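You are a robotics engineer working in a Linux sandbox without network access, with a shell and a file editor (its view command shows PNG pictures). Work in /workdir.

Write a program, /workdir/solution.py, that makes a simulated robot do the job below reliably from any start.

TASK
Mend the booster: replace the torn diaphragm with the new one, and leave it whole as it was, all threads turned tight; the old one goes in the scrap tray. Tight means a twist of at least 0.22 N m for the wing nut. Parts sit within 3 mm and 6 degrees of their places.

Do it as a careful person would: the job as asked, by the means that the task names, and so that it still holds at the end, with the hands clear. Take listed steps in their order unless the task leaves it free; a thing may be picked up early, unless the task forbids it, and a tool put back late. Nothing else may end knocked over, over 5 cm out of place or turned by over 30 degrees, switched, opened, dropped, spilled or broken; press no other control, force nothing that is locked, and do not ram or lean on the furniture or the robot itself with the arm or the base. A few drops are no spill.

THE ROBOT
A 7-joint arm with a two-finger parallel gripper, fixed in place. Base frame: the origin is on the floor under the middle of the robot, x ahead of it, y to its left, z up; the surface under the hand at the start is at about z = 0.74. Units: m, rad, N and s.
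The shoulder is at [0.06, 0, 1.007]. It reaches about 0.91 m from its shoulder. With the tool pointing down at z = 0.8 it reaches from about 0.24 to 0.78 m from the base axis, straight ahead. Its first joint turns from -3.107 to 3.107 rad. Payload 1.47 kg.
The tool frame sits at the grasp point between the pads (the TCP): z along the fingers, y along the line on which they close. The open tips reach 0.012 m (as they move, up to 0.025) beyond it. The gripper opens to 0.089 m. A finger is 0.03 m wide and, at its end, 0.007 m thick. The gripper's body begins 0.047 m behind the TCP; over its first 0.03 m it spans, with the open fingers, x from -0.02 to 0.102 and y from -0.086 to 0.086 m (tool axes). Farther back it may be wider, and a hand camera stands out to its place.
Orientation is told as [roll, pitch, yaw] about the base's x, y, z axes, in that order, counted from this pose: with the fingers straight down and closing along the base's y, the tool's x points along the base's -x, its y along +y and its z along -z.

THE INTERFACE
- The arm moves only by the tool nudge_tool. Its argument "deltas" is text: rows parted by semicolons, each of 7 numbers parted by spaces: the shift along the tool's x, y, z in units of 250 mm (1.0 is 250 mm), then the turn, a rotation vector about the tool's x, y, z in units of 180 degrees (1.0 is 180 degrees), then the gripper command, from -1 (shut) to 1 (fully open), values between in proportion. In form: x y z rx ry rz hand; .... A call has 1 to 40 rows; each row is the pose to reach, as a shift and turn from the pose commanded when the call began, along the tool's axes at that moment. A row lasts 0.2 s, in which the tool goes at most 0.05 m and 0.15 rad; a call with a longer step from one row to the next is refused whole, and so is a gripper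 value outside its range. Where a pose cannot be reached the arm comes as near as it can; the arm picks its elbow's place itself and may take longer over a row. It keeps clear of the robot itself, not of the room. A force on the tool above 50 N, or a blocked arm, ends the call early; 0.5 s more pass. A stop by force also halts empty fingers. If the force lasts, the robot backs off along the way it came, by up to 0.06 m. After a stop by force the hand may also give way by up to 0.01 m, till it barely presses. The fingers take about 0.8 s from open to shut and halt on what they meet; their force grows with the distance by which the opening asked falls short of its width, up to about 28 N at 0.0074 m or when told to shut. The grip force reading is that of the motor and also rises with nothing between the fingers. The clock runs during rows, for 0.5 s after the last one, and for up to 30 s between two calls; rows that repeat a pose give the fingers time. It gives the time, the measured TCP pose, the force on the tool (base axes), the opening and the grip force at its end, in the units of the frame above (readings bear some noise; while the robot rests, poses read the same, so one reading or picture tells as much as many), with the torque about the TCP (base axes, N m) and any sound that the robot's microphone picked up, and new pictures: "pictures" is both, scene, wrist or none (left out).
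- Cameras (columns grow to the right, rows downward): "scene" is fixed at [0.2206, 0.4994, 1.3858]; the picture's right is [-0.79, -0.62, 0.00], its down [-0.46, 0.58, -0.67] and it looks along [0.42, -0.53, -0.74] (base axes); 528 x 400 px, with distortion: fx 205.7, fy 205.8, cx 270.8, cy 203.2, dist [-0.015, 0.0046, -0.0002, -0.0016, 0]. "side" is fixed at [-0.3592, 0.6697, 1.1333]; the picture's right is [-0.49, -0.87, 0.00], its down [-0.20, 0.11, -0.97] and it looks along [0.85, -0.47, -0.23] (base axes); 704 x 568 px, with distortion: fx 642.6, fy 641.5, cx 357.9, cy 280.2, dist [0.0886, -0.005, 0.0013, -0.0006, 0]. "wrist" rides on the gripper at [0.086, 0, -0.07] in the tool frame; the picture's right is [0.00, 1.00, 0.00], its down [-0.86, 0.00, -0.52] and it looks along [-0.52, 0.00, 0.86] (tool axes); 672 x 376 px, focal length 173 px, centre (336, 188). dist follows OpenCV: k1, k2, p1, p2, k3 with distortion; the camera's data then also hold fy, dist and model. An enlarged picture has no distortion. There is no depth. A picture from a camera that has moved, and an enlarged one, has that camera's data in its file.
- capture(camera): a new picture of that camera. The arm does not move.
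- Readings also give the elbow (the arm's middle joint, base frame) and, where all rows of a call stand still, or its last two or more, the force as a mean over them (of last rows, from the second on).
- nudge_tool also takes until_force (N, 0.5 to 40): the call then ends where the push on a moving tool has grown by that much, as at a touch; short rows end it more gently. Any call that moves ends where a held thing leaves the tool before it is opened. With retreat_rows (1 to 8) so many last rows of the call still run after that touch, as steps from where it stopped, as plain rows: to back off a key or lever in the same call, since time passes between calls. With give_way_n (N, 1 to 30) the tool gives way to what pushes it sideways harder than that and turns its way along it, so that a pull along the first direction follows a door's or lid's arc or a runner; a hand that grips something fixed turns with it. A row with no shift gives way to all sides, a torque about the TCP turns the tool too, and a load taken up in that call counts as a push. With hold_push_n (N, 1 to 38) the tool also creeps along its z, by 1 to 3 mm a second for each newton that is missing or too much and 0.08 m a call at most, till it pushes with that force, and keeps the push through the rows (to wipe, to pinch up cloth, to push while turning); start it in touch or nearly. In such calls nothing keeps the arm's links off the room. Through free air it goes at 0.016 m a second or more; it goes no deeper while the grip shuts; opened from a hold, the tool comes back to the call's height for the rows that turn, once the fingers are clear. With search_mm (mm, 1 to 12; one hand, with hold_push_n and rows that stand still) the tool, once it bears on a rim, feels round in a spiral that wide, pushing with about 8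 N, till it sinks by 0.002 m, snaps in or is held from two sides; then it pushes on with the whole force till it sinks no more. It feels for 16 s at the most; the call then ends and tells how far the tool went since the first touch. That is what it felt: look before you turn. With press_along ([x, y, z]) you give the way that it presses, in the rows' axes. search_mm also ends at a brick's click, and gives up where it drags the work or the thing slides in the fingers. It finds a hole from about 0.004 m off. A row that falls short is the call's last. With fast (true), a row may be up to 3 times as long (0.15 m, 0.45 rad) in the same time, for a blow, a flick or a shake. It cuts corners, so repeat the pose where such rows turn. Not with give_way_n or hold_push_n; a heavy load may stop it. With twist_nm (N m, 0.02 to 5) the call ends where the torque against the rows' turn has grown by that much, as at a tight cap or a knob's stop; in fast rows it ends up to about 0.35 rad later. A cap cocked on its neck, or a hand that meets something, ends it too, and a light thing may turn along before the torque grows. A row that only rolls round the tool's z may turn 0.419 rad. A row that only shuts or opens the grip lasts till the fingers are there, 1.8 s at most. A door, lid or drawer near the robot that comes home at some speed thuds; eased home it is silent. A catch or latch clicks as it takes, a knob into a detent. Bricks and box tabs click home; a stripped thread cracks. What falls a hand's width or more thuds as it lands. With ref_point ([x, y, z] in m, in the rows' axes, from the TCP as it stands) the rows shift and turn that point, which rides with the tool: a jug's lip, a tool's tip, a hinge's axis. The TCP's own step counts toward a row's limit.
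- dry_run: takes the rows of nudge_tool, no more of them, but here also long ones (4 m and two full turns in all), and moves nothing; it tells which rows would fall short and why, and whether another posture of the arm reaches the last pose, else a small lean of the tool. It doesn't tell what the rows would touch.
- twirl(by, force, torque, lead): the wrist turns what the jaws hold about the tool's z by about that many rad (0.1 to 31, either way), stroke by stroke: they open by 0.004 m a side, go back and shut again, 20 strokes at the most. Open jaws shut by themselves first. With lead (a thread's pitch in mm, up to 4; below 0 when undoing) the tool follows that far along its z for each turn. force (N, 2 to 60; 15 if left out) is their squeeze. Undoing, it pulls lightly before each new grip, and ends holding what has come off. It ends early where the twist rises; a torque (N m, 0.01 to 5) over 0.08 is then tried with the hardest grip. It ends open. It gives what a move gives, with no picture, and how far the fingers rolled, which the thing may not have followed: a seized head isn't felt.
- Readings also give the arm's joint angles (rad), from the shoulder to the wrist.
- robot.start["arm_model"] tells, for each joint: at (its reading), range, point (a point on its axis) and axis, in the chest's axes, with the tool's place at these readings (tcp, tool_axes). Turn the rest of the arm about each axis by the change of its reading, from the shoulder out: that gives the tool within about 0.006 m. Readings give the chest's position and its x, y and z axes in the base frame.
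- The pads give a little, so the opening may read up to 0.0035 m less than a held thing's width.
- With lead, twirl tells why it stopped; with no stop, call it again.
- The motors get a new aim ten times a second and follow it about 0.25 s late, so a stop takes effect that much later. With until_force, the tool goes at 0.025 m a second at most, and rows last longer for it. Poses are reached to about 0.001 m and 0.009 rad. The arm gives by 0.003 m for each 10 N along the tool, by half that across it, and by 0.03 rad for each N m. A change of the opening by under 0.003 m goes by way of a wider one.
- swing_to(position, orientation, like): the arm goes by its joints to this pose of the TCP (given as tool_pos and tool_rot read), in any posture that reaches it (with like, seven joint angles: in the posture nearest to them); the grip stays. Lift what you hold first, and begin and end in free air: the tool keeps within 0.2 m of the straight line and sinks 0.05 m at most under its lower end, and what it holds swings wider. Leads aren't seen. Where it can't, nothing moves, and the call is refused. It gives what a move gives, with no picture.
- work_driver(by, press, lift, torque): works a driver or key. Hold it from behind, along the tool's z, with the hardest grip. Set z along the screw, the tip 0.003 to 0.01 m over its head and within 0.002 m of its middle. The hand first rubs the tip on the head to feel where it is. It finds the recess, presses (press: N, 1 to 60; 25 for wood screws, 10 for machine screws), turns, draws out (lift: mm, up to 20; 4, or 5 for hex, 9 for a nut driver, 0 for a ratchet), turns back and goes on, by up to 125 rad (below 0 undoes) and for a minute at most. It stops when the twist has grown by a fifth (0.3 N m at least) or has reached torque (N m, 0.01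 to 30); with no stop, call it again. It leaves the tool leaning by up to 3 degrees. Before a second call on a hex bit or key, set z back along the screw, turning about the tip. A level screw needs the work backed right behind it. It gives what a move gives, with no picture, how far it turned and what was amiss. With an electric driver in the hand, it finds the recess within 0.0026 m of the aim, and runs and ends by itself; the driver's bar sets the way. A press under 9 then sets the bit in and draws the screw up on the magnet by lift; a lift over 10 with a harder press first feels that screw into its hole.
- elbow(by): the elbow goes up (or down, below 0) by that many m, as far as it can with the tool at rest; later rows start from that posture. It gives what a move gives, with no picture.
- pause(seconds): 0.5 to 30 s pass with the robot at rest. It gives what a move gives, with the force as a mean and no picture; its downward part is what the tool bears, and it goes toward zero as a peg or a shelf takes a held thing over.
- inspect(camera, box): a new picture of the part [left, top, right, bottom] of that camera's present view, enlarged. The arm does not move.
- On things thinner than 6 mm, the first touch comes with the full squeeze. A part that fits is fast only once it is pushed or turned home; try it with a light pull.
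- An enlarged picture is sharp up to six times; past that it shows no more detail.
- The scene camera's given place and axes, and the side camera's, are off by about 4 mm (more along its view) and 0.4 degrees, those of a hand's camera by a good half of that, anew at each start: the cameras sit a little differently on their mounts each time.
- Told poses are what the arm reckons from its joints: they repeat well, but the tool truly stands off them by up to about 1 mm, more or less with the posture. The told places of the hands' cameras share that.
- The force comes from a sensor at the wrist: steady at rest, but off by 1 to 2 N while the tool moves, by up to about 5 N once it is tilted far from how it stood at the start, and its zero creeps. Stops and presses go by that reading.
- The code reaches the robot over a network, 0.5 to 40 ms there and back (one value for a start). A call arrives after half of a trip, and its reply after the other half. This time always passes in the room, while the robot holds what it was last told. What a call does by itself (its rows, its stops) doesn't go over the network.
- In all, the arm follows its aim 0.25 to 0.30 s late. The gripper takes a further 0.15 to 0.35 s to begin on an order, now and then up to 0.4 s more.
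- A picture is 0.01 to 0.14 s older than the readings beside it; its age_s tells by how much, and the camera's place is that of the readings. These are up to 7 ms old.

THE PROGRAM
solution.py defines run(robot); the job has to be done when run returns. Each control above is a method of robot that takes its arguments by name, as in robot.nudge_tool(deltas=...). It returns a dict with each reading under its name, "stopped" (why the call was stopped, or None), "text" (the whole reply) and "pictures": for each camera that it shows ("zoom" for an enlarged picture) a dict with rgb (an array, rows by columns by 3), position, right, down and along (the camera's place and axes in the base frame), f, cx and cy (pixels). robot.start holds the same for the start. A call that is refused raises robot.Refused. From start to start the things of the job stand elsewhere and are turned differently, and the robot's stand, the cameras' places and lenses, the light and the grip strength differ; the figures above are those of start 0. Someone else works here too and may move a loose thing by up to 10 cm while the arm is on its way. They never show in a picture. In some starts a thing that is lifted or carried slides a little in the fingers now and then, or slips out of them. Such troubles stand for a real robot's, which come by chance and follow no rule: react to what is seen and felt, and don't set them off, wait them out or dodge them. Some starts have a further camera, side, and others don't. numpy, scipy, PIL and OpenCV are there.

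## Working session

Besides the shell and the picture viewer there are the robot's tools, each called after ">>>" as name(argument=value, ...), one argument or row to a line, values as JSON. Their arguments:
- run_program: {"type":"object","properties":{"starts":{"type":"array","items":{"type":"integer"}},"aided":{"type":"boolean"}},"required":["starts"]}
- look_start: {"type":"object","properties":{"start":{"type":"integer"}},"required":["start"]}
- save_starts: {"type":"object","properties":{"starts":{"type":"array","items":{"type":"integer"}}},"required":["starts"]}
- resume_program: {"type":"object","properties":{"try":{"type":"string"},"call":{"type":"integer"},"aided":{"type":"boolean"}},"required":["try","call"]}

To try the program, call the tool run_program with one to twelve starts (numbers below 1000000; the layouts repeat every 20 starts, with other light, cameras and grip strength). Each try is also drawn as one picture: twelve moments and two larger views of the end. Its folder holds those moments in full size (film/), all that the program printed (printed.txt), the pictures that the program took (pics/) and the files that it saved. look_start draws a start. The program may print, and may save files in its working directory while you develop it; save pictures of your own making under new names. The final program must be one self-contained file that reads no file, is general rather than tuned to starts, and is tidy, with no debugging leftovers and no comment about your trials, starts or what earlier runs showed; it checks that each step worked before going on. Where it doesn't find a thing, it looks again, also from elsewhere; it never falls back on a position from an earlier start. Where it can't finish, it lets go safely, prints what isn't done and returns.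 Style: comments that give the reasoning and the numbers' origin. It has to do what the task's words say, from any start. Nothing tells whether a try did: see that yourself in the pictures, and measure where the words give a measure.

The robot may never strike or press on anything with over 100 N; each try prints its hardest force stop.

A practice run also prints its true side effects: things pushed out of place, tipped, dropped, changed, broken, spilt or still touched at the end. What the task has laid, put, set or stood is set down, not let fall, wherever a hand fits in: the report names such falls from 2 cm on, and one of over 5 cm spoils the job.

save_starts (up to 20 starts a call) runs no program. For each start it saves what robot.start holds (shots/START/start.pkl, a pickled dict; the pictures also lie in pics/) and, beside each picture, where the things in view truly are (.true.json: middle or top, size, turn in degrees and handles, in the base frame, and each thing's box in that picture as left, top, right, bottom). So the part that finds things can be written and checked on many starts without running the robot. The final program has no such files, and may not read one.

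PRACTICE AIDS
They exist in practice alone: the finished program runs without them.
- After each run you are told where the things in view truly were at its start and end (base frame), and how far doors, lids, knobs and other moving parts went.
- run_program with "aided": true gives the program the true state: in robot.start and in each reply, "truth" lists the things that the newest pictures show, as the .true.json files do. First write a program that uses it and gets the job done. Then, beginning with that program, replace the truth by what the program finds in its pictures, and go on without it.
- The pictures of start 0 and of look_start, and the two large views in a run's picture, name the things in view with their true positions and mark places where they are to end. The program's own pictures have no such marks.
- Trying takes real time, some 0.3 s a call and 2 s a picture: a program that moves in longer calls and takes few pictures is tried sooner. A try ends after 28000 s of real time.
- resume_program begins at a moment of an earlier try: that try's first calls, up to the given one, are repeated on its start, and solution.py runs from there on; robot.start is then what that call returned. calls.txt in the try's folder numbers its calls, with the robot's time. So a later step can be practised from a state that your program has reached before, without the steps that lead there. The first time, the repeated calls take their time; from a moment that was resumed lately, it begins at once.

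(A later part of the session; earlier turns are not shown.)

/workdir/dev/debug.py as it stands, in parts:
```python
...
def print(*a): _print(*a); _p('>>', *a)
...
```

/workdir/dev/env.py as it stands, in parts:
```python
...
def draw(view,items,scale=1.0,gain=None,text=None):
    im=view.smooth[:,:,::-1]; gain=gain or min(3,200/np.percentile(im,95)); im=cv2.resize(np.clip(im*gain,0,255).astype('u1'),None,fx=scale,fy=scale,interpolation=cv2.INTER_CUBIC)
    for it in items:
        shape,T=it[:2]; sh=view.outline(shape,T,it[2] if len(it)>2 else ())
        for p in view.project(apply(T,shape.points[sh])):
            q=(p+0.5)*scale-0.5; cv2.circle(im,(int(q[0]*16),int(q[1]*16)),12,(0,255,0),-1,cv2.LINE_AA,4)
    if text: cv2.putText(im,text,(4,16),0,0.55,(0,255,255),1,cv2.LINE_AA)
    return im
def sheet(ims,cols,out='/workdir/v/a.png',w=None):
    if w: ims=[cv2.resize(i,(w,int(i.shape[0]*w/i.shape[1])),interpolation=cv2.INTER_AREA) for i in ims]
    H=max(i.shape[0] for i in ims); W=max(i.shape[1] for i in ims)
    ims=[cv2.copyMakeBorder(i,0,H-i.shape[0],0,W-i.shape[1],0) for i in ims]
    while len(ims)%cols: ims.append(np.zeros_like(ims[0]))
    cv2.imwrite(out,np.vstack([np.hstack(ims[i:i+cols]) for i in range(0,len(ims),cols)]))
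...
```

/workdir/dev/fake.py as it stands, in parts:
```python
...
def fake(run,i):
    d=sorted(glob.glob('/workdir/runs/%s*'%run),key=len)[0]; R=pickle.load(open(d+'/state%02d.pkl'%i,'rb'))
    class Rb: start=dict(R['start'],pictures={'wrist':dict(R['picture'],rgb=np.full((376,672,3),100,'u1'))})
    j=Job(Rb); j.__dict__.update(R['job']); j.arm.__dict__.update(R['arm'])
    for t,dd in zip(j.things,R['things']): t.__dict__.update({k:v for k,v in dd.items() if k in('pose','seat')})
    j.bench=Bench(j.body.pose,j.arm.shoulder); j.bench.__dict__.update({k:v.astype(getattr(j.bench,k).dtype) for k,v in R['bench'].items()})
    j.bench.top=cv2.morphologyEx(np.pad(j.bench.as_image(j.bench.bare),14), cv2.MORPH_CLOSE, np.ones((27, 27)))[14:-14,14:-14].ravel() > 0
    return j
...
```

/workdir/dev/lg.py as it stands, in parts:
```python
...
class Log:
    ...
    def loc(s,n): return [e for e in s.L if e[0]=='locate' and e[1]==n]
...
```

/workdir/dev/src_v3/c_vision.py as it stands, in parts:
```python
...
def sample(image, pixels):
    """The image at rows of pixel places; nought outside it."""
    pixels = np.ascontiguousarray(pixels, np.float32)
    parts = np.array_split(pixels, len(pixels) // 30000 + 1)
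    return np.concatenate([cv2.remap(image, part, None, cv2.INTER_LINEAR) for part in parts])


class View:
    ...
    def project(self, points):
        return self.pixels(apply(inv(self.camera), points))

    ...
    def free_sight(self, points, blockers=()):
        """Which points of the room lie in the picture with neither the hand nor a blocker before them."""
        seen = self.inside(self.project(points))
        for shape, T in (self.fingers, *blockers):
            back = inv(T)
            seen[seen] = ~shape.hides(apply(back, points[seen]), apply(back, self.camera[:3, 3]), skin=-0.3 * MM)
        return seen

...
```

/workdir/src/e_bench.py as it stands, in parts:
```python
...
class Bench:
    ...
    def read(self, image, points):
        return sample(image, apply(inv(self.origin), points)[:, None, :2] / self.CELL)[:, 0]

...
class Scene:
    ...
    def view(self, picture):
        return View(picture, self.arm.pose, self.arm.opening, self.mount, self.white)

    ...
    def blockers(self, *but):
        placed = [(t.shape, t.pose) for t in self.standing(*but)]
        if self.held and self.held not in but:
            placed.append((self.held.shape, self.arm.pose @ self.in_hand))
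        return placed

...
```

View /workdir/v/a.png

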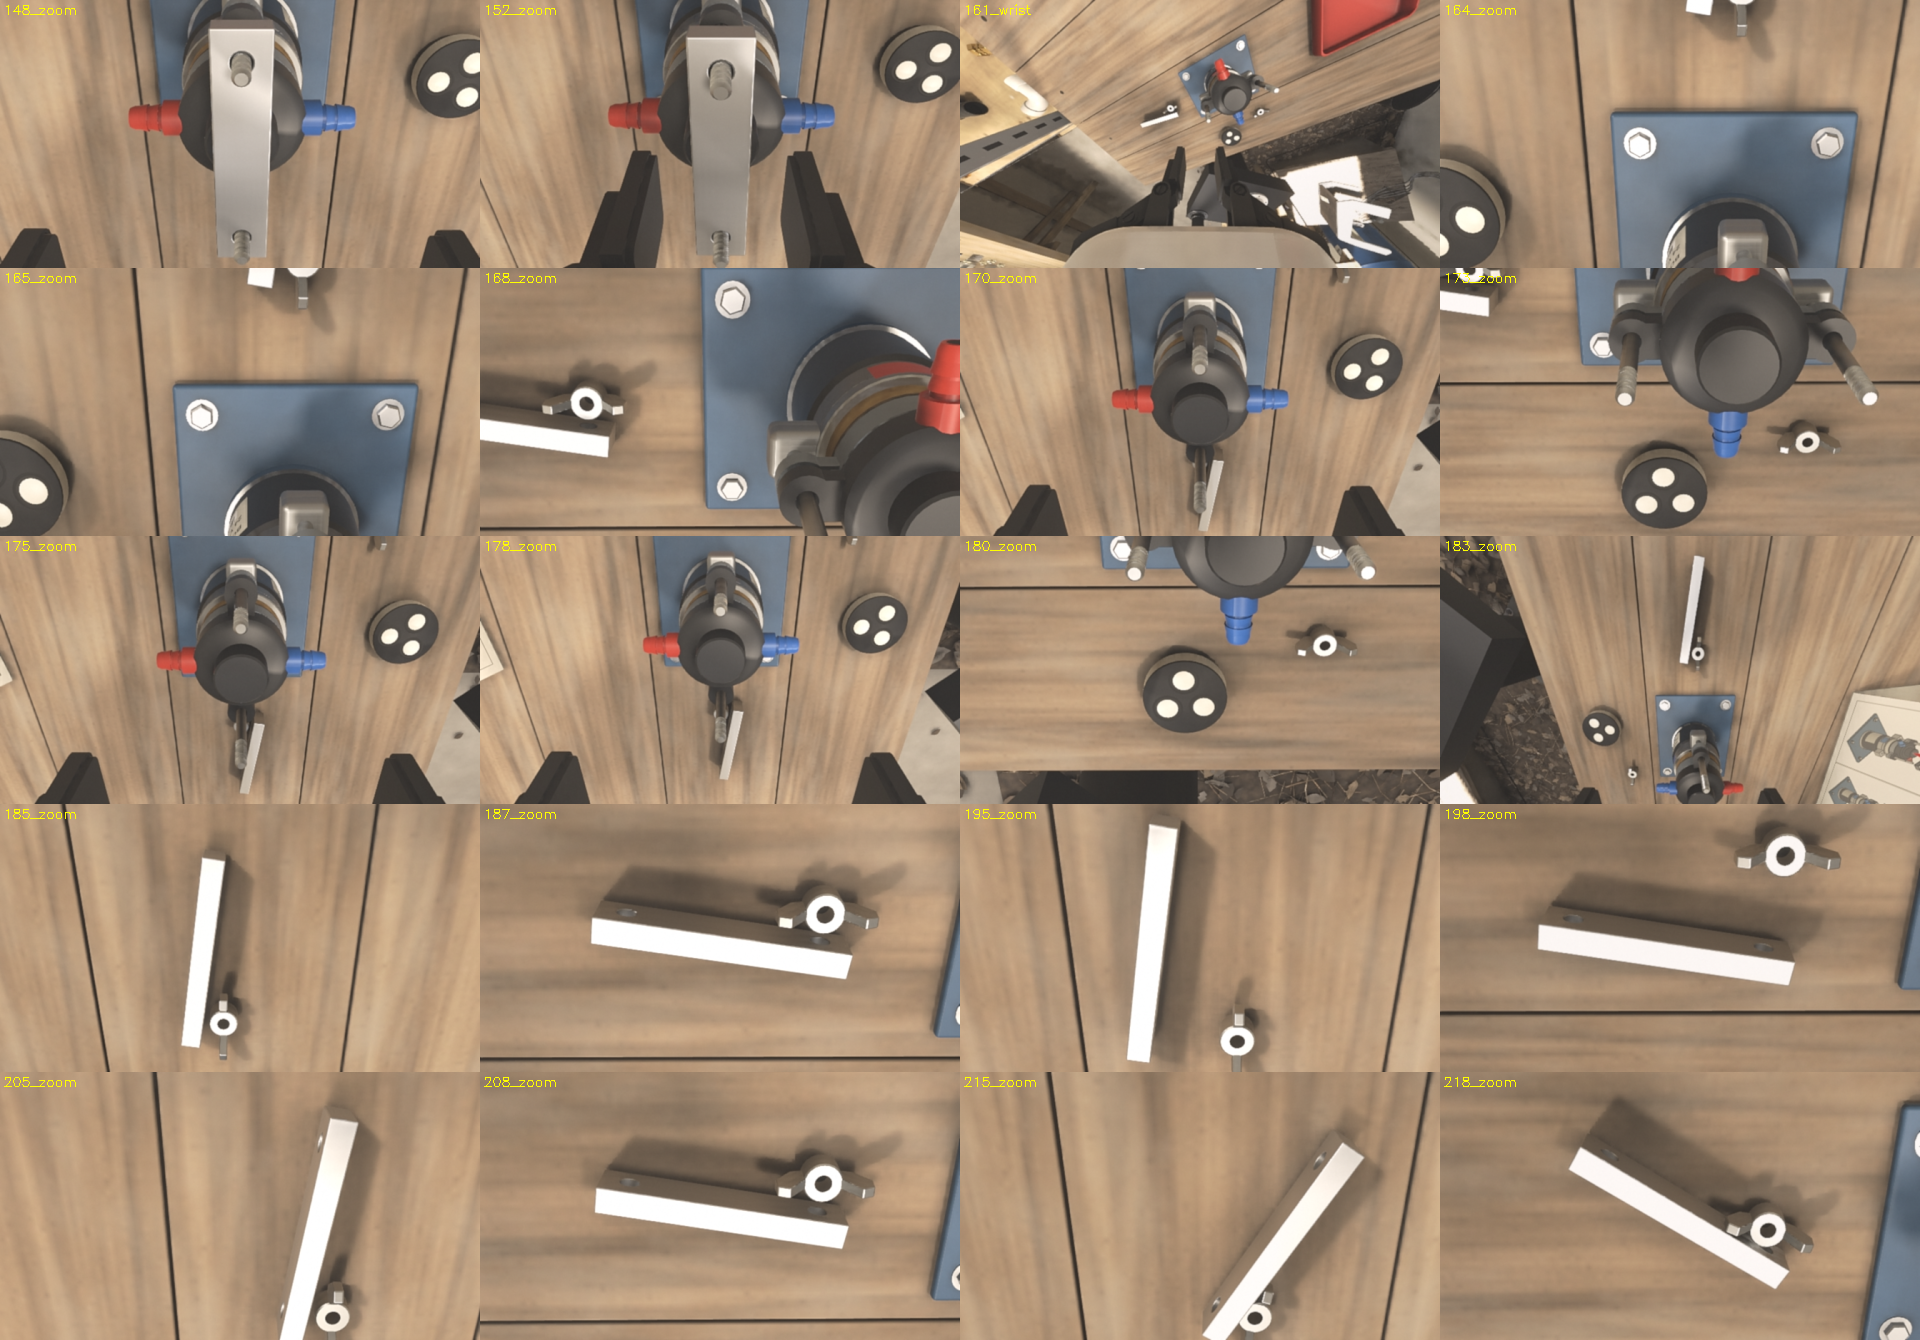

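```bash
cd /workdir; for d in runs/01[4-9]* runs/02[2347]*; do [ -f $d/printed.txt ] && grep -q slipped $d/printed.txt && { echo "== $d"; grep -v "^cpu" $d/printed.txt | cut -c1-110 | head -4; [ -f $d/log.txt ] && grep -B4 -A7 "slipped" $d/log.txt | grep -v locate | cut -c1-170 | head -14; }; done; ls -d runs/01[4589]* runs/02[2347]* | wc -l
```

```text
== runs/014_start2
   0.0 c0   == step 0
   0.0 c0   survey 
   0.0 c0       locate v1 WHOLE_PUMP (398.5 396.1 740.0 y-45.3 t0.0) q0.65 moved [ 1.69 -3.87  0.    0.    0. 
  11.3 c3         locate v2 WHOLE_PUMP (-1.2 4.8 -0.6 y0.2 t0.0) q0.61 moved [-1.18  4.78 -0.56  0.    0.    0
== runs/014_start5
   0.0 c0   == step 0
   0.0 c0   survey 
   0.0 c0       locate v1 WHOLE_PUMP (426.6 292.8 740.0 y-45.4 t0.0) q0.62 moved [ 4.08 -0.47  0.    0.    0. 
  14.4 c4         locate v2 WHOLE_PUMP (-0.7 6.1 -0.5 y0.5 t0.0) q0.57 moved [-0.74  6.11 -0.49  0.    0.    0
== runs/015_start19
Could not take off the pump head: the part slipped out of the fingers
The booster is mended.
 331.6 c147     set_down (-200.0 40.0 0.0 y180.0 t0.0)
 331.6 c148       check_hold  ->  [  0.61   0.16 -48.33  -0.33   0.18 179.91] truth [0.393, 0.533, 0.823] y135.0 t0
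 335.0 c150           !! ['stopped in row 4: the held thing left the tool; the commanded pose is now the measured one']
 335.0 c150 >> Could not take off the pump head: the part slipped out of the fingers
 335.0 c150 let_go 
 337.7 c152 take_off pump head
 337.7 c153   pick_up pump head
 337.7 c153     find pump head
 340.9 c156     best_grasp pump head ->  [  0.     0.    48.75   0.     0.   180.  ] w48 True
 344.9 c159     settle (-199.8 43.2 64.6 y-3.7 t0.0) ->  (-199.7 43.1 64.3 y-3.6 t0.1) F[-0.2  0.3 -0.1] Tz0.00 w48.0 j7 -1.42
== runs/015_start21
Could not put on the new diaphragm: the part slipped out of the fingers
Could not put on the new diaphragm: the new diaphragm is nowhere to be seen
Could not put on the new diaphragm: the new diaphragm is nowhere to be seen
Could not put on the new diaphragm: the new diaphragm is no longer where it was
 449.0 c217     shut_on new diaphragm ->  (121.0 -66.9 31.5 y166.9 t0.1) F[-0.5  0.2 -0.3] Tz0.01 w51.5 j7 1.52
 449.9 c218     glide 0.7822 -> True (120.7 -67.2 42.1 y166.9 t0.1) F[-0.6  0.  -1.2] Tz0.00 w51.5 j7 1.53
 449.9 c218   insert new diaphragm 78.5000 72.0000
 451.8 c219       !! ['stopped in row 5: the held thing left the tool; the commanded pose is now the measured one']
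 451.8 c219 >> Could not put on the new diaphragm: the part slipped out of the fingers
 451.8 c219 let_go 
 454.4 c221 put_on new diaphragm
 454.4 c221   pick_up new diaphragm
 454.4 c221     find new diaphragm
== runs/015_start5
Could not put on the new diaphragm: the part slipped out of the fingers
Could not put on the new diaphragm: the hand has no room to take the new diaphragm
Could not put on the new diaphragm: the hand has no room to take the new diaphragm
Could not put on the new diaphragm: the hand has no room to take the new diaphragm
 434.7 c211     shut_on new diaphragm ->  (-23.4 -134.3 31.6 y-177.1 t0.2) F[ 0.1 -0.3  0.8] Tz0.01 w52.1 j7 1.38
 435.7 c212     glide 0.7810 -> True (-23.9 -134.6 41.4 y-177.1 t0.2) F[ 0.  -0.2  0.1] Tz0.00 w52.1 j7 1.53
 435.7 c212   insert new diaphragm 78.5000 72.0000
 440.1 c214       !! ['heard: thud', 'stopped in row 12: the held thing left the tool; the commanded pose is now the measured one']
 440.1 c214 >> Could not put on the new diaphragm: the part slipped out of the fingers
 440.1 c214 let_go 
 442.7 c216 put_on new diaphragm
 442.7 c216   pick_up new diaphragm
 442.7 c216     find new diaphragm
== runs/016_start21
Could not put on the new diaphragm: slipped
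The booster is mended.
   0.0 c208 >> Could not put on the new diaphragm: slipped
   0.0 c208 let_go 
 454.5 c210 == step 7
 454.5 c210 put_on new diaphragm
 454.5 c210   find new diaphragm
== runs/017_start21
Could not practise plate flip: practice drop
Could not practise head flip: the part slipped out of the fingers
Could not practise nut0 any: practice drop
Could not practise bar any: practice drop
 575.1 c277   settle (-155.2 -72.8 69.3 y-120.0 t38.0) ->  (-155.1 -73.4 68.5 y-120.0 t38.3) F[ 0.  -0.2 -0.9] Tz-0.01 w62.9 j7 0.55
 576.8 c278   glide 0.7802 -> True (-154.9 -73.5 39.3 y-120.0 t38.3) F[ 0.  -0.1 -0.1] Tz-0.01 w62.9 j7 0.53
 579.5 c280   glide 0.7902 -> True (-154.9 -73.7 49.2 y-120.0 t38.3) F[ 0.2  0.  -1. ] Tz0.00 w49.9 j7 0.54
 581.4 c281     !! ['stopped in row 4: the held thing left the tool; the commanded pose is now the measured one']
 581.4 c281 >> Could not practise head flip: the part slipped out of the fingers
 581.4 c281 let_go 
 585.8 c284 find pump head
 591.9 c288   recognise pump head (-160.2 -81.0 0.0 y45.1 t0.0)   ->  (-175.7 -75.0 0.0 y-22.4 t0.0) q0.73
 591.9 c288 pick_up pump head
 591.9 c288   best_grasp pump head ->  [ 0.    0.   48.75  0.    0.    0.  ] w48 True
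--
 801.0 c400   shut_on clamp bar ->  (39.0 -137.8 25.1 y-0.2 t0.3) F[-0.8  0.1  0.3] Tz0.02 w20.1 j7 -1.63
 802.0 c401   glide 0.7765 -> True (40.2 -138.1 34.7 y-0.2 t0.2) F[-0.6  0.1 -0.8] Tz0.00 w20.1 j7 -1.62
 802.0 c401 park clamp bar
== runs/018_start30
Could not take off the pump head: the part slipped out of the fingers
Could not put on the valve plate: the valve plate is no longer where it was
Could not put on the pump head: the part slipped out of the fingers
Could not put on the clamp bar: the part slipped out of the fingers
 332.2 c147     glide 0.8925 -> True (0.4 0.0 151.9 y179.7 t0.2) F[-0.5 -0.3 -0.2] Tz-0.01 w48.3 j7 1.15
 334.0 c148     shut_on pump head ->  (0.5 0.1 152.0 y179.7 t0.2) F[-0.6 -0.3  0. ] Tz-0.01 w27.9 j7 1.15
 336.4 c149         !! ['stopped in row 10: the held thing left the tool; the commanded pose is now the measured one']
 336.4 c149 >> Could not take off the pump head: the part slipped out of the fingers
 336.4 c149 let_go 
 339.1 c151 take_off pump head
 339.1 c152   find pump head
 342.2 c155   pick_up pump head
 342.2 c155     best_grasp pump head ->  [  0.     0.    48.75   0.     0.   180.  ] w48 True
 346.2 c158     settle (-0.4 0.3 168.6 y179.6 t0.0) ->  (-0.3 0.4 168.8 y179.7 t0.1) F[0.  0.  0.1] Tz0.00 w48.0 j7 1.16
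--
 560.0 c287     settle (-139.9 -139.9 64.6 y0.0 t0.0) ->  (-139.9 -139.9 64.9 y-0.2 t0.4) F[-0.1  0.   0.1] Tz0.00 w48.9 j7 -1.53
 561.6 c289     glide 0.7885 -> True (-140.1 -140.1 48.1 y-0.2 t0.3) F[-0.3 -0.3 -0.4] Tz-0.01 w48.9 j7 -1.55
 563.6 c290     shut_on pump head ->  (-140.5 -140.1 48.4 y0.0 t0.4) F[-0.2 -0.1  0.3] Tz-0.01 w27.9 j7 -1.55
== runs/022_start37
Could not put on the clamp bar: the part slipped out of the fingers
The booster is mended.
 517.9 c276     shut_on clamp bar ->  (-160.7 -0.8 27.1 y-0.0 t0.2) F[-0.1  0.3 -0.3] Tz0.01 w19.9 j7 -0.50 el -0.04
 518.8 c277     glide 0.7766 -> True (-161.0 -0.7 36.6 y-0.0 t0.2) F[ 0.2  0.1 -1. ] Tz0.00 w19.9 j7 -0.50 el -0.04
 518.8 c277   insert clamp bar 158.8000 136.0000
 520.6 c278       !! ['stopped in row 5: the held thing left the tool; the commanded pose is now the measured one']
 520.6 c278 >> Could not put on the clamp bar: the part slipped out of the fingers
 520.6 c278 let_go 
 523.3 c280 put_on clamp bar
 523.3 c280   find clamp bar
 526.1 c283   pick_up clamp bar
 526.1 c283     best_grasp clamp bar ->  [ 0.    0.   26.98  0.    0.    0.  ] w40 True
 532.0 c286     settle (-154.1 0.8 43.0 y-19.0 t0.0) ->  (-154.4 1.4 43.3 y-19.0 t0.1) F[ 0.   0.3 -0.1] Tz0.01 w39.7 j7 -0.20 el -0.04
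== runs/022_start43
Could not take off the pump head: the part slipped out of the fingers
The booster is mended.
 326.8 c147     settle (0.0 0.1 168.6 y-179.9 t0.0) ->  (-0.7 0.5 168.7 y-179.7 t0.1) F[ 0.3 -0.2 -0.1] Tz-0.01 w47.9 j7 1.39 el -0.01
 328.5 c149     glide 0.8924 -> True (-0.7 0.7 153.4 y-179.7 t0.1) F[ 0.4 -0.2  0.1] Tz-0.01 w47.9 j7 1.39 el -0.01
 330.2 c150     shut_on pump head ->  (-0.3 0.6 153.4 y-179.7 t0.2) F[ 0.5 -0.2 -0. ] Tz-0.01 w28.1 j7 1.40 el -0.01
 333.3 c151 >> Could not take off the pump head: the part slipped out of the fingers
 333.3 c151 let_go 
 336.0 c153 take_off pump head
 336.0 c154   find pump head
 339.0 c157   pick_up pump head
 339.0 c157     best_grasp pump head ->  [  0.     0.    48.75   0.     0.   180.  ] w48 True
 343.7 c161     settle (-0.6 0.1 168.6 y179.7 t0.0) ->  (-1.0 0.2 169.1 y179.9 t0.3) F[ 0.2 -0.3  0. ] Tz-0.02 w47.9 j7 1.39 el -0.00
== runs/022_start44
Could not take off the clamp bar: the part slipped out of the fingers
The booster is mended.
 296.5 c123     glide 0.9029 -> True (-0.5 0.4 162.5 y180.0 t0.3) F[ 0.1 -0.9 -0.5] Tz0.00 w40.0 j7 1.30 el 0.03
 298.2 c124     shut_on clamp bar ->  (-0.5 0.4 162.5 y180.0 t0.2) F[ 0.  -0.9 -0.2] Tz0.00 w20.0 j7 1.30 el 0.03
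 300.3 c125         !! ['stopped in row 7: the held thing left the tool; the commanded pose is now the measured one']
 300.3 c125 >> Could not take off the clamp bar: the part slipped out of the fingers
 300.3 c125 let_go 
 303.0 c127 take_off clamp bar
 303.0 c128   find clamp bar
 306.3 c131   pick_up clamp bar
 306.3 c131     best_grasp clamp bar ->  [  0.     0.    26.98   0.     0.   180.  ] w40 True
 310.2 c134     settle (-0.0 0.3 179.0 y-179.5 t0.0) ->  (0.3 -0.3 179.9 y-179.5 t0.1) F[ 0.4 -0.7 -0.4] Tz0.00 w40.0 j7 1.30 el 0.02
== runs/024_start50
Could not put on the clamp bar: the part slipped out of the fingers
The booster is mended.
 558.3 c284     settle (-159.7 -20.2 43.0 y-0.0 t0.0) ->  (-159.9 -20.2 42.1 y-0.1 t0.2) F[-0.6  0.5 -0.5] Tz0.00 w40.1 j7 -1.35 el -0.01
 559.8 c286     glide 0.7663 -> True (-160.2 -19.5 26.7 y-0.1 t0.2) F[-0.5  0.5  0.2] Tz0.01 w40.1 j7 -1.35 el -0.01
 561.5 c287     shut_on clamp bar ->  (-160.3 -19.4 26.8 y-0.1 t0.2) F[-0.7  0.2  0.2] Tz0.00 w19.9 j7 -1.35 el -0.01
 562.5 c288 >> Could not put on the clamp bar: the part slipped out of the fingers
 562.5 c288 let_go 
 565.4 c290 put_on clamp bar
 565.4 c290   find clamp bar
 568.2 c293   pick_up clamp bar
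 568.2 c293     best_grasp clamp bar ->  [  0.     0.    26.98   0.     0.   180.  ] w40 True
 572.7 c296     settle (-159.4 -18.4 43.0 y2.2 t0.0) ->  (-159.8 -17.9 42.9 y2.2 t0.3) F[-0.3  0.5  0. ] Tz0.00 w39.5 j7 -1.39 el -0.01
== runs/027_start61
Could not put the torn diaphragm in the tray: the part slipped out of the fingers
The booster is mended.
== runs/027_start62
Could not put on the pump head: the part slipped out of the fingers
The booster is mended.
== runs/027_start63
Could not put on the clamp bar: the part slipped out of the fingers
The booster is mended.
== runs/027_start65
Could not take off the clamp bar: the part slipped out of the fingers
Could not take off the clamp bar: the hand gets no proper grip on the clamp bar
Could not take off the clamp bar: the hand has no room to tip the clamp bar over
Could not take off the clamp bar: the hand gets no proper grip on the clamp bar
== runs/027_start68
Could not put on the new diaphragm: the part slipped out of the fingers
The booster is mended.
74
```

```bash
cd /workdir; cat dev/dr.py; cat dev/fake.py; cat dev/ov.py; cat dev/lg.py; ls dev; python3 dev/dr.py 026 2>&1 | head -80
```

```text
exec(open('/workdir/dev/fake.py').read())
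import re
for d in sorted(glob.glob('/workdir/runs/%s*'%sys.argv[1])):
    r=os.path.basename(d); g=Log(r); j=fake(r,1); txt=open(d+'/log.txt').read()
    for part in txt.split('#### DROP ')[1:]:
        head=part.split('\n')[0]; name=' '.join(head.split()[:-1])
        if 'practice drop' not in part: continue
        part=part.split('practice drop')[1].split('== step')[0]
        vs=[int(v) for v in re.findall(r'locate v(\d+)',part)]
        nm={'new diaphragm':'diaphragm'}.get(name,'wing nut' if 'nut' in name else name)
        seen=[]
        for v in sorted(set(vs)):
            for t in g.v[v][7] or []:
                if t['name']==nm:
                    p=apply(inv(j.body.pose),t['centre'])*1e3; s='(%.0f %.0f %.0f t%s)'%(*p,t.get('tilt'))
                    if not any(np.linalg.norm(p-q)<4 and t.get('tilt')==k for q,k,_,_ in seen) and not (nm=='wing nut' and t.get('tilt')==0 and abs(p[2]-11)<2): seen.append((p,t.get('tilt'),s,v))
        out='OK' if '#### OK' in part else 'FAIL '+'; '.join(sorted(set(x.split(': ')[1].replace(name,'X') for x in re.findall(r'Could not.*',part))))
        print(r[4:],name,'v%d'%vs[0] if vs else '',' '.join('%s@%d'%(s[2],s[3]) for s in seen[:4]),out)
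exec(open('/workdir/dev/lg.py').read())
def fake(run,i):
    d=sorted(glob.glob('/workdir/runs/%s*'%run),key=len)[0]; R=pickle.load(open(d+'/state%02d.pkl'%i,'rb'))
    class Rb: start=dict(R['start'],pictures={'wrist':dict(R['picture'],rgb=np.full((376,672,3),100,'u1'))})
    j=Job(Rb); j.__dict__.update(R['job']); j.arm.__dict__.update(R['arm'])
    for t,dd in zip(j.things,R['things']): t.__dict__.update({k:v for k,v in dd.items() if k in('pose','seat')})
    j.bench=Bench(j.body.pose,j.arm.shoulder); j.bench.__dict__.update({k:v.astype(getattr(j.bench,k).dtype) for k,v in R['bench'].items()})
    j.bench.top=cv2.morphologyEx(np.pad(j.bench.as_image(j.bench.bare),14), cv2.MORPH_CLOSE, np.ones((27, 27)))[14:-14,14:-14].ravel() > 0
    return j
def rel(j,T):
    T=inv(j.body.pose)@T; return '(%.0f %.0f %.1f y%.0f t%.0f)'%(*T[:3,3]*1e3,yaw_of(level(T))/DEG,tilt_of(T)/DEG)
# ov.py cols width RUN:N ... : overlays of what locate found
exec(open('/workdir/dev/lg.py').read())
ims=[]
for a in sys.argv[3:]:
    run,n=a.split(':'); raw=n.endswith('r'); n=int(n.rstrip('r')); g=Log(run); v=g.view(n); ls=sorted(g.loc(n),key=lambda e:-e[5])[:1]
    ims.append(draw(v,[] if raw else [(globals()[e[2]],e[4],g.blockers(e)) for e in ls],scale=1.5,text=a+' '+' '.join('%s %.2f'%(e[2],e[5]) for e in ls)))
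sheet(ims,int(sys.argv[1]),w=int(sys.argv[2]))
exec(open('/workdir/dev/env.py').read())
class Log:
    def __init__(s,run):
        s.dir=sorted(glob.glob('/workdir/runs/%s*'%run),key=len)[0]; s.L=pickle.load(open(s.dir+'/log.pkl','rb'))
        s.v={e[1]:e for e in s.L if e[0]=='view'}
    def view(s,n):
        e=s.v[n]; pic=dict(e[2],rgb=cv2.imread(s.dir+'/view%03d.jpg'%n)[:,:,::-1].copy())
        v=View(pic,e[3],e[4],e[5],e[6]); v.truth=e[7]; v.opening=e[4]
        for l in s.loc(n): v.camera=l[8]
        return v
    def loc(s,n): return [e for e in s.L if e[0]=='locate' and e[1]==n]
    def blockers(s,e): return [(globals()[n],T) for n,T in e[7]]
U6=np.array([1e3]*3+[1/DEG]*3)
M0.npy
M1.npy
b1.py
b2.py
build.sh
debug.py
dr.py
drop.py
drops.py
e1.py
e2.py
e3.py
e4.py
e5.py
e6.py
e7.py
e8.py
ed.py
env.py
fake.py
lg.py
lib0.py
m1.py
m2.py
m3.py
m4.py
m5.py
m6.py
m7.py
m8.py
mid.py
mos.py
ortho_starts.py
ov.py
p1.py
par.py
resume.py
src_v1
src_v2
src_v3
t1.py
t2.py
t3.py
tr.py
viz.py
x1.py
start0 new diaphragm v40 (-168 -285 -731 t180)@40 FAIL the fingers missed the fallen X
start0 first wing nut v113 (120 -140 7 t92)@113 (-45 -127 7 t90)@124 (-61 -99 194 t0)@166 OK
start0 valve plate v170 (-29 67 11 t10)@170 FAIL the hand has no room to tip the X over
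start0 pump head v246 (107 -83 16 t0)@246 (41 -140 170 t0)@248 (42 -139 16 t0)@249 OK
start0 clamp bar v252 (-6 169 5 t0)@252 FAIL the hand has no room to tip the X over
start0 pump head v538 (48 -94 17 t2)@538 (122 -119 135 t2)@547 (121 -119 16 t0)@548 OK
start1 new diaphragm v40 (-85 -258 -731 t180)@40 FAIL the hand has no room to turn the X over
start13 new diaphragm v40 (-9 1 90 t27)@40 FAIL the hand has no room to take the X
start13 first wing nut v46 (-62 -100 194 t0)@71 OK
start13 valve plate v75 (88 -106 10 t8)@75 FAIL the hand has no room to tip the X over
start13 pump head v191 (-93 -127 20 t134)@191 (-157 -115 16 t0)@213 (-161 -100 106 t0)@216 (-161 -100 16 t0)@217 OK
start13 clamp bar v220 (-279 -68 5 t0)@220 (-161 -0 135 t0)@271 (-161 -0 5 t0)@272 OK
start13 pump head v393 (-124 -75 16 t0)@393 (19 -141 175 t0)@396 (20 -143 20 t9)@397 OK
start16 new diaphragm v40 (-639 -1362 -714 t90)@40 (-2230 -4047 -731 t0)@41 FAIL the X is nowhere to be seen
start16 first wing nut v122 (-60 -23 13 t90)@122 (120 0 194 t0)@135 OK
start16 valve plate v139 (660 -785 -733 t180)@139 FAIL the hand has no room to tip the X over
start16 pump head v396 (-1426 -613 -724 t0)@396 FAIL the X is nowhere to be seen
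start16 clamp bar v435 (-77 90 5 t180)@435 FAIL the arm does not reach that far
start19 new diaphragm v40 (136 -96 9 t180)@40 (-241 -141 26 t90)@59 (-227 -120 9 t0)@62 (-221 -89 9 t0)@64 OK
start19 first wing nut v73 (-27 -193 7 t90)@73 (-58 -116 7 t90)@85 (-168 -177 7 t90)@88 (-59 -100 194 t0)@102 OK
start19 valve plate v106 (26 -83 7 t180)@106 FAIL the hand gets no proper grip on the X
start19 pump head v120 (731 -629 -724 t0)@120 FAIL the X is nowhere to be seen
start19 clamp bar v156 (10 -49 14 t165)@156 FAIL the hand has no room to tip the X over
start19 second wing nut v320 (-122 -0 194 t0)@359 OK
start19 new diaphragm v363 (161 -9 30 t90)@363 (129 -127 9 t180)@366 (136 -147 9 t0)@369 (126 -179 9 t0)@372 OK
start2 new diaphragm v40 (-103 -94 8 t180)@40 (-155 -94 8 t0)@53 (-190 -20 10 t8)@56 (-139 -78 142 t1)@63 OK
start2 first wing nut v70 (-7 5 79 t79)@70 FAIL the hand gets no proper grip on the X
start2 valve plate v167 (-147 81 6 t180)@167 (-32 -129 6 t0)@173 (-48 -135 25 t90)@176 (-83 -125 6 t0)@179 OK
start2 pump head v187 (109 -87 15 t0)@187 (159 -121 90 t0)@192 (158 -120 15 t0)@193 OK
start2 clamp bar v196 (-174 -32 9 t90)@196 (-171 -43 4 t0)@206 (-161 0 83 t0)@208 (-163 0 4 t0)@209 OK
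start2 second wing nut v215 (-7 5 79 t79)@215 (-18 -473 -590 t0)@215 FAIL the X is nowhere to be seen; the part slipped out of the fingers
start2 new diaphragm v302 (-147 -167 8 t180)@302 (-146 -96 8 t0)@311 (60 -140 152 t0)@314 (60 -140 8 t0)@315 OK
start2 valve plate v318 (22 -135 16 t24)@318 FAIL the hand has no room to tip the X over; the hand met something on its way
start2 pump head v433 (114 -87 15 t0)@433 (-60 -140 158 t0)@435 (-60 -140 15 t0)@436 OK
start3 new diaphragm v40 (-8 -145 9 t180)@40 (-182 -123 11 t7)@52 (-240 -100 68 t1)@56 (-239 -100 9 t0)@57 OK
start3 first wing nut v61  FAIL the hand has no room to take the X
start3 valve plate v65 (-145 19 15 t19)@65 (-220 -2 72 t1)@70 (-219 4 7 t0)@71 OK
start3 pump head v77 (174 -90 16 t0)@77 (121 -120 134 t0)@79 (121 -120 16 t0)@80 OK
start3 clamp bar v83 (-78 -89 10 t173)@83 (-99 -100 150 t174)@94 (-99 -100 5 t180)@95 (-99 -100 164 t180)@97 OK
start3 second wing nut v101 (7 -10 80 t90)@101 FAIL the X is nowhere to be seen; the hand gets no proper grip on the X
start3 new diaphragm v200 (-96 111 9 t0)@200 (222 -141 68 t0)@215 (221 -141 9 t0)@216 OK
start3 valve plate v219 (34 152 7 t0)@219 (-159 -0 139 t0)@229 (-160 -0 7 t0)@230 OK
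start3 pump head v236 (6 -161 16 t0)@236 (122 -120 133 t0)@244 (121 -120 16 t0)@245 OK
start4 new diaphragm v40 (9 -17 88 t0)@40 (-141 -139 86 t1)@43 (-141 -139 10 t0)@44 OK
start4 first wing nut v47 (-10 -14 90 t0)@47 FAIL the hand gets no proper grip on the X
start4 valve plate v151 (-24 97 8 t180)@151 FAIL the fingers met something beside the fallen X
start4 pump head v165 (-791 -408 -723 t180)@165 FAIL the X is nowhere to be seen
start4 clamp bar v204 (-58 -141 6 t180)@204 (-161 -59 126 t180)@214 (-161 -58 6 t180)@215 OK
start4 second wing nut v218 (-5 -4 85 t37)@218 (-274 6 12 t180)@218 (-59 -99 194 t1)@248 OK
start4 new diaphragm v252 (-152 -20 10 t180)@252 (128 -135 10 t0)@258 (-141 21 170 t0)@261 (-141 21 10 t0)@262 OK
start6 new diaphragm v45 (-168 251 9 t0)@45 FAIL the fingers missed the fallen X
start6 first wing nut v130 (-96 -399 -589 t0)@130 FAIL the hand gets no proper grip on the X
start6 valve plate v225 (94 -57 26 t90)@225 (85 -44 13 t167)@239 FAIL the hand gets no proper grip on the X
start6 pump head v245 (-87 -89 16 t0)@245 (-39 -139 169 t0)@251 (-40 -140 16 t0)@252 OK
start6 clamp bar v255 (-319 -36 5 t0)@255 (-159 0 138 t0)@298 (-159 1 5 t0)@299 OK
start6 pump head v305 (-26 -93 17 t2)@305 (-20 -140 176 t2)@307 (-21 -140 16 t0)@308 OK
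start7 new diaphragm v40 (190 83 17 t161)@40 FAIL the hand gets no proper grip on the X
start7 first wing nut v95 (19 -2 85 t90)@95 FAIL the hand gets no proper grip on the X; the hand has no room to take the X
start7 valve plate v206 (41 -72 11 t8)@206 (-26 -108 25 t90)@217 FAIL the fingers met something beside the fallen X
start7 clamp bar v343 (-5 0 163 t0)@343 (-39 -119 188 t4)@347 (-160 1 140 t5)@348 (-160 1 5 t0)@349 OK
start7 second wing nut v352 (19 -2 85 t90)@352 (25 -36 17 t0)@352 FAIL the hand has no room to take the X
```

```bash
cd /workdir; export OMP_NUM_THREADS=1; grep -n "locate v\(20[4-9]\|21[0-7]\) BAR" runs/026_start4/log.txt | cut -c1-140 | tail -12; cat dev/env.py; python3 dev/ov.py 3 640 026_start4:213r 026_start4:214r 026_start4:215r 026_start3:94r 026_start3:95r 026_start13:272r
```

```text
1636:2060.1 c725       locate v209 BAR (1.0 -6.6 171.8 y-0.5 t8.6) q0.32 moved [ 0.97 -6.6   7.77 -7.91 -3.43 -0.5 ]
1637:2060.1 c725       locate v209 BAR (-4.0 -20.3 175.5 y1.8 t29.3) q0.47 moved [ -4.67 -14.18   2.06  -8.42 -20.98   1.01]
1638:2073.4 c727       locate v210 BAR (-4.8 -13.9 169.7 y2.6 t38.9) q0.34 moved [ -2.45   7.79  -2.99 -11.49  -2.62   2.89]
1640:2080.0 c729     locate v211 BAR (-56.7 -142.1 0.0 y25.3 t0.0) q0.74 moved [ 1.38  2.87  0.    0.    0.   -4.7 ]
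1641:2080.0 c729     locate v211 BAR (58.8 78.0 0.0 y0.1 t0.0) q0.36 moved [0.26 0.42 0.   0.   0.   0.05]
1642:2080.0 c729     locate v211 BAR (23.1 -44.5 0.0 y-0.2 t0.0) q0.39 moved [ 0.5   0.11  0.    0.    0.   -0.2 ]
1643:2080.0 c729     locate v211 BAR (6.1 -77.1 0.0 y0.2 t0.0) q0.51 moved [5.09 3.46 0.   0.   0.   0.21]
1644:2080.0 c729     locate v211 BAR (-209.7 -77.5 0.0 y-0.0 t0.0) q0.50 moved [-2.2  -4.15  0.    0.    0.   -0.  ]
1645:2083.9 c731       locate v212 BAR (-57.8 -142.9 0.0 y25.4 t0.0) q0.68 moved [-1.34 -0.3   0.    0.    0.    0.12]
1650:2089.8 c735     locate v213 BAR (-57.1 -142.6 0.0 y-154.6 t0.0) q0.74 moved [-0.78  0.04  0.    0.    0.   -0.01]
1657:2103.9 c743         locate v214 BAR (-160.2 -60.1 120.5 y-0.1 t0.4) q0.86 moved [-0.49 -0.02  1.19  0.    0.21 -0.16]
1661:2115.4 c750     locate v215 BAR (-159.8 -59.6 0.0 y-0.1 t0.0) q0.65 moved [ 0.18  0.43  0.    0.    0.   -0.06]
import sys,json,glob,os,pickle,time
for _f in sorted(glob.glob('/workdir/src/*.py')): exec(compile(open(_f).read(),_f,'exec'))
np.set_printoptions(suppress=True,precision=4,linewidth=200)
def load(f):
    p={k:(np.array(v) if isinstance(v,list) else v) for k,v in json.load(open(f[:-4]+'.json')).items()}; p['rgb']=cv2.imread(f)[:,:,::-1].copy(); return p
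def draw(view,items,scale=1.0,gain=None,text=None):
    im=view.smooth[:,:,::-1]; gain=gain or min(3,200/np.percentile(im,95)); im=cv2.resize(np.clip(im*gain,0,255).astype('u1'),None,fx=scale,fy=scale,interpolation=cv2.INTER_CUBIC)
    for it in items:
        shape,T=it[:2]; sh=view.outline(shape,T,it[2] if len(it)>2 else ())
        for p in view.project(apply(T,shape.points[sh])):
            q=(p+0.5)*scale-0.5; cv2.circle(im,(int(q[0]*16),int(q[1]*16)),12,(0,255,0),-1,cv2.LINE_AA,4)
    if text: cv2.putText(im,text,(4,16),0,0.55,(0,255,255),1,cv2.LINE_AA)
    return im
def sheet(ims,cols,out='/workdir/v/a.png',w=None):
    if w: ims=[cv2.resize(i,(w,int(i.shape[0]*w/i.shape[1])),interpolation=cv2.INTER_AREA) for i in ims]
    H=max(i.shape[0] for i in ims); W=max(i.shape[1] for i in ims)
    ims=[cv2.copyMakeBorder(i,0,H-i.shape[0],0,W-i.shape[1],0) for i in ims]
    while len(ims)%cols: ims.append(np.zeros_like(ims[0]))
    cv2.imwrite(out,np.vstack([np.hstack(ims[i:i+cols]) for i in range(0,len(ims),cols)]))
CAM0=FLIP@np.array([[0, -0.8561, -0.5168, 0.0857], [1, 0, 0, 0], [0, -0.5168, 0.8561, -0.0705], [0, 0, 0, 1]])
def campose(p):
    T=np.eye(4); T[:3,:3]=Rotation.from_matrix(np.c_[p['right'],p['down'],p['along']]).as_matrix(); T[:3,3]=p['position']; return T
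def oldview(f,M=np.eye(4),opening=0.0888,off=(0.0002,0.001,0)):
    p=load(f); T=campose(p); T[:3,3]-=off
    return View(p,T@inv(CAM0),opening,CAM0@M,np.array([1.05,1,0.97]))
def shot(s):
    st=pickle.load(open('/workdir/shots/%d/start.pkl'%s,'rb')); th={}
    for f in glob.glob('/workdir/shots/%d/pics/*.true.json'%s):
        for t in json.load(open(f))['things']: th[t['name']]=t
    return st,th
def tpose(t,dz=0):
    c=t.get('centre') or t['top']; return pose(c[0],c[1],0.74,t['yaw']*DEG)
```

View /workdir/v/a.png

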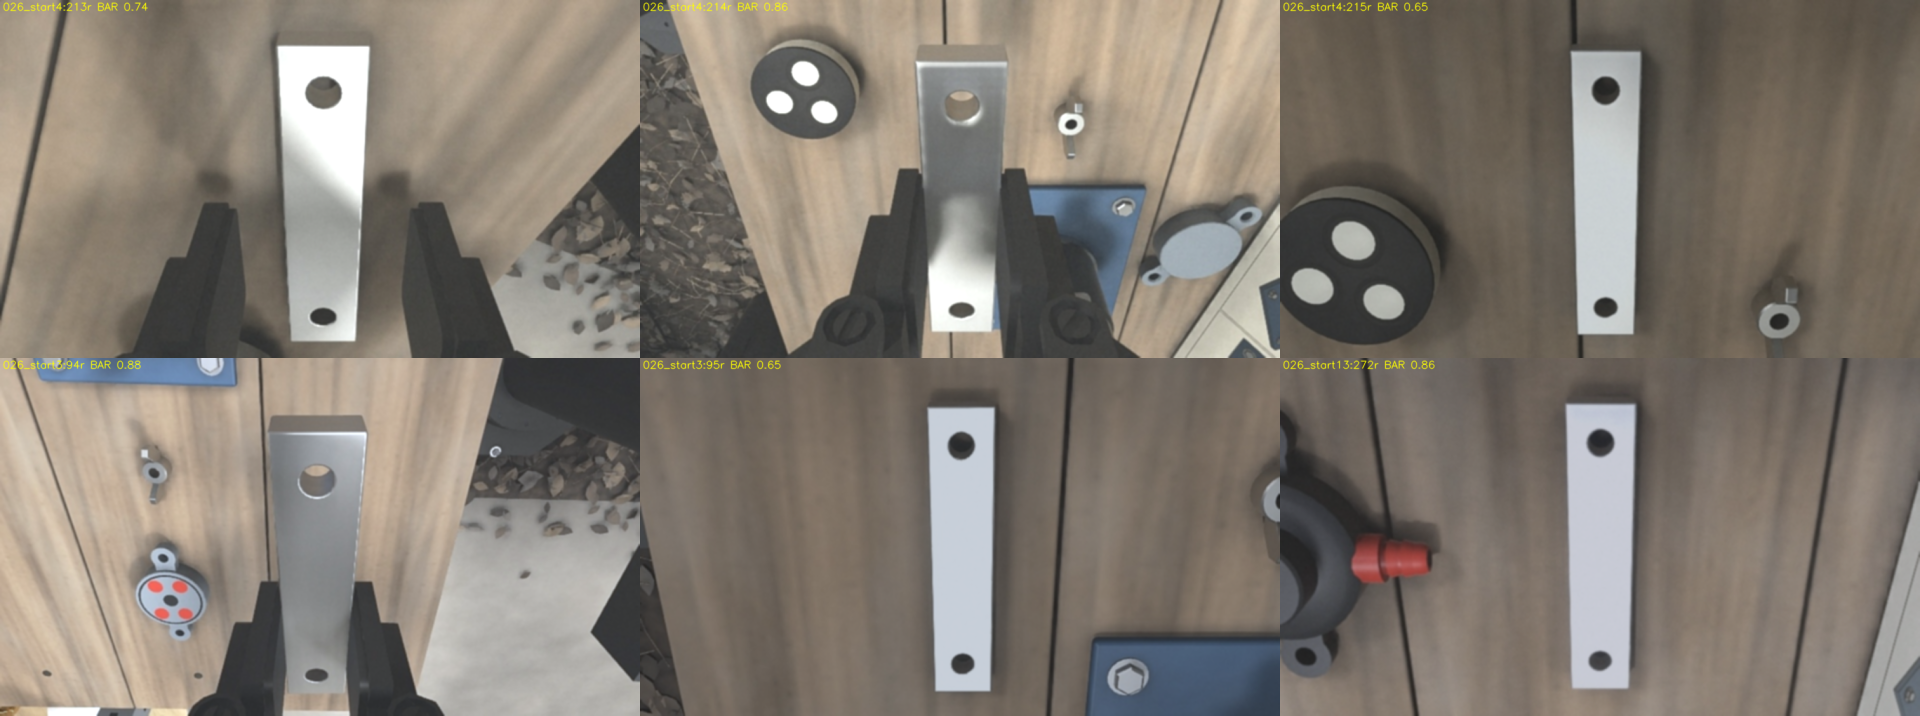

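```bash
cd /workdir; export OMP_NUM_THREADS=1; cat > /tmp/h1.py <<'EOF'
exec(open('/workdir/dev/fake.py').read())
ims=[]
for run in ['026_start0','026_start13','026_start16','026_start19','026_start6','026_start7','026_start2','026_start4']:
    g=Log(run); j=fake(run,1); b=j.bench
    # lookout views: camera high, f<330
    c=[n for n,e in g.v.items() if n>45 and 200<e[2]['f']<420 and e[3][2,3]>0.93 and len(g.loc(n))>=4]
    n=c[len(c)//3]; v=g.view(n)
    seen=v.free_sight(b.cells,j.blockers())&b.bare&b.near
    lg=np.log(v.smooth+5); hue=np.diff(lg,axis=2)
    wood=np.median(sample(hue,v.project(b.cells[seen])[:,None])[:,0],axis=0)
    d=(hue-wood).sum(2); print(run,n,v.f,wood)
    col=np.zeros(d.shape+(3,),'u1'); col[d>0.08]=(0,128,128); col[d>0.12]=(0,255,0); col[d>0.36]=(255,255,0); col[d>0.42]=(255,0,0); col[d<-0.2]=(0,0,255)
    ims+=[draw(v,[],text='%s %d'%(run,n)),col]
sheet(ims,4,w=480)
EOF
python3 /tmp/h1.py
```

```text
026_start0 179 282.2 [-0.083  -0.1066]
026_start13 161 291.4 [-0.0777 -0.0652]
026_start16 227 286.3 [-0.084  -0.0937]
026_start19 142 282.2 [-0.1202 -0.1426]
026_start6 116 284.2 [-0.0953 -0.1288]
026_start7 177 323.6 [-0.0985 -0.1146]
026_start2 170 280.1 [-0.0943 -0.1143]
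026_start4 126 292.8 [-0.0917 -0.128 ]
```

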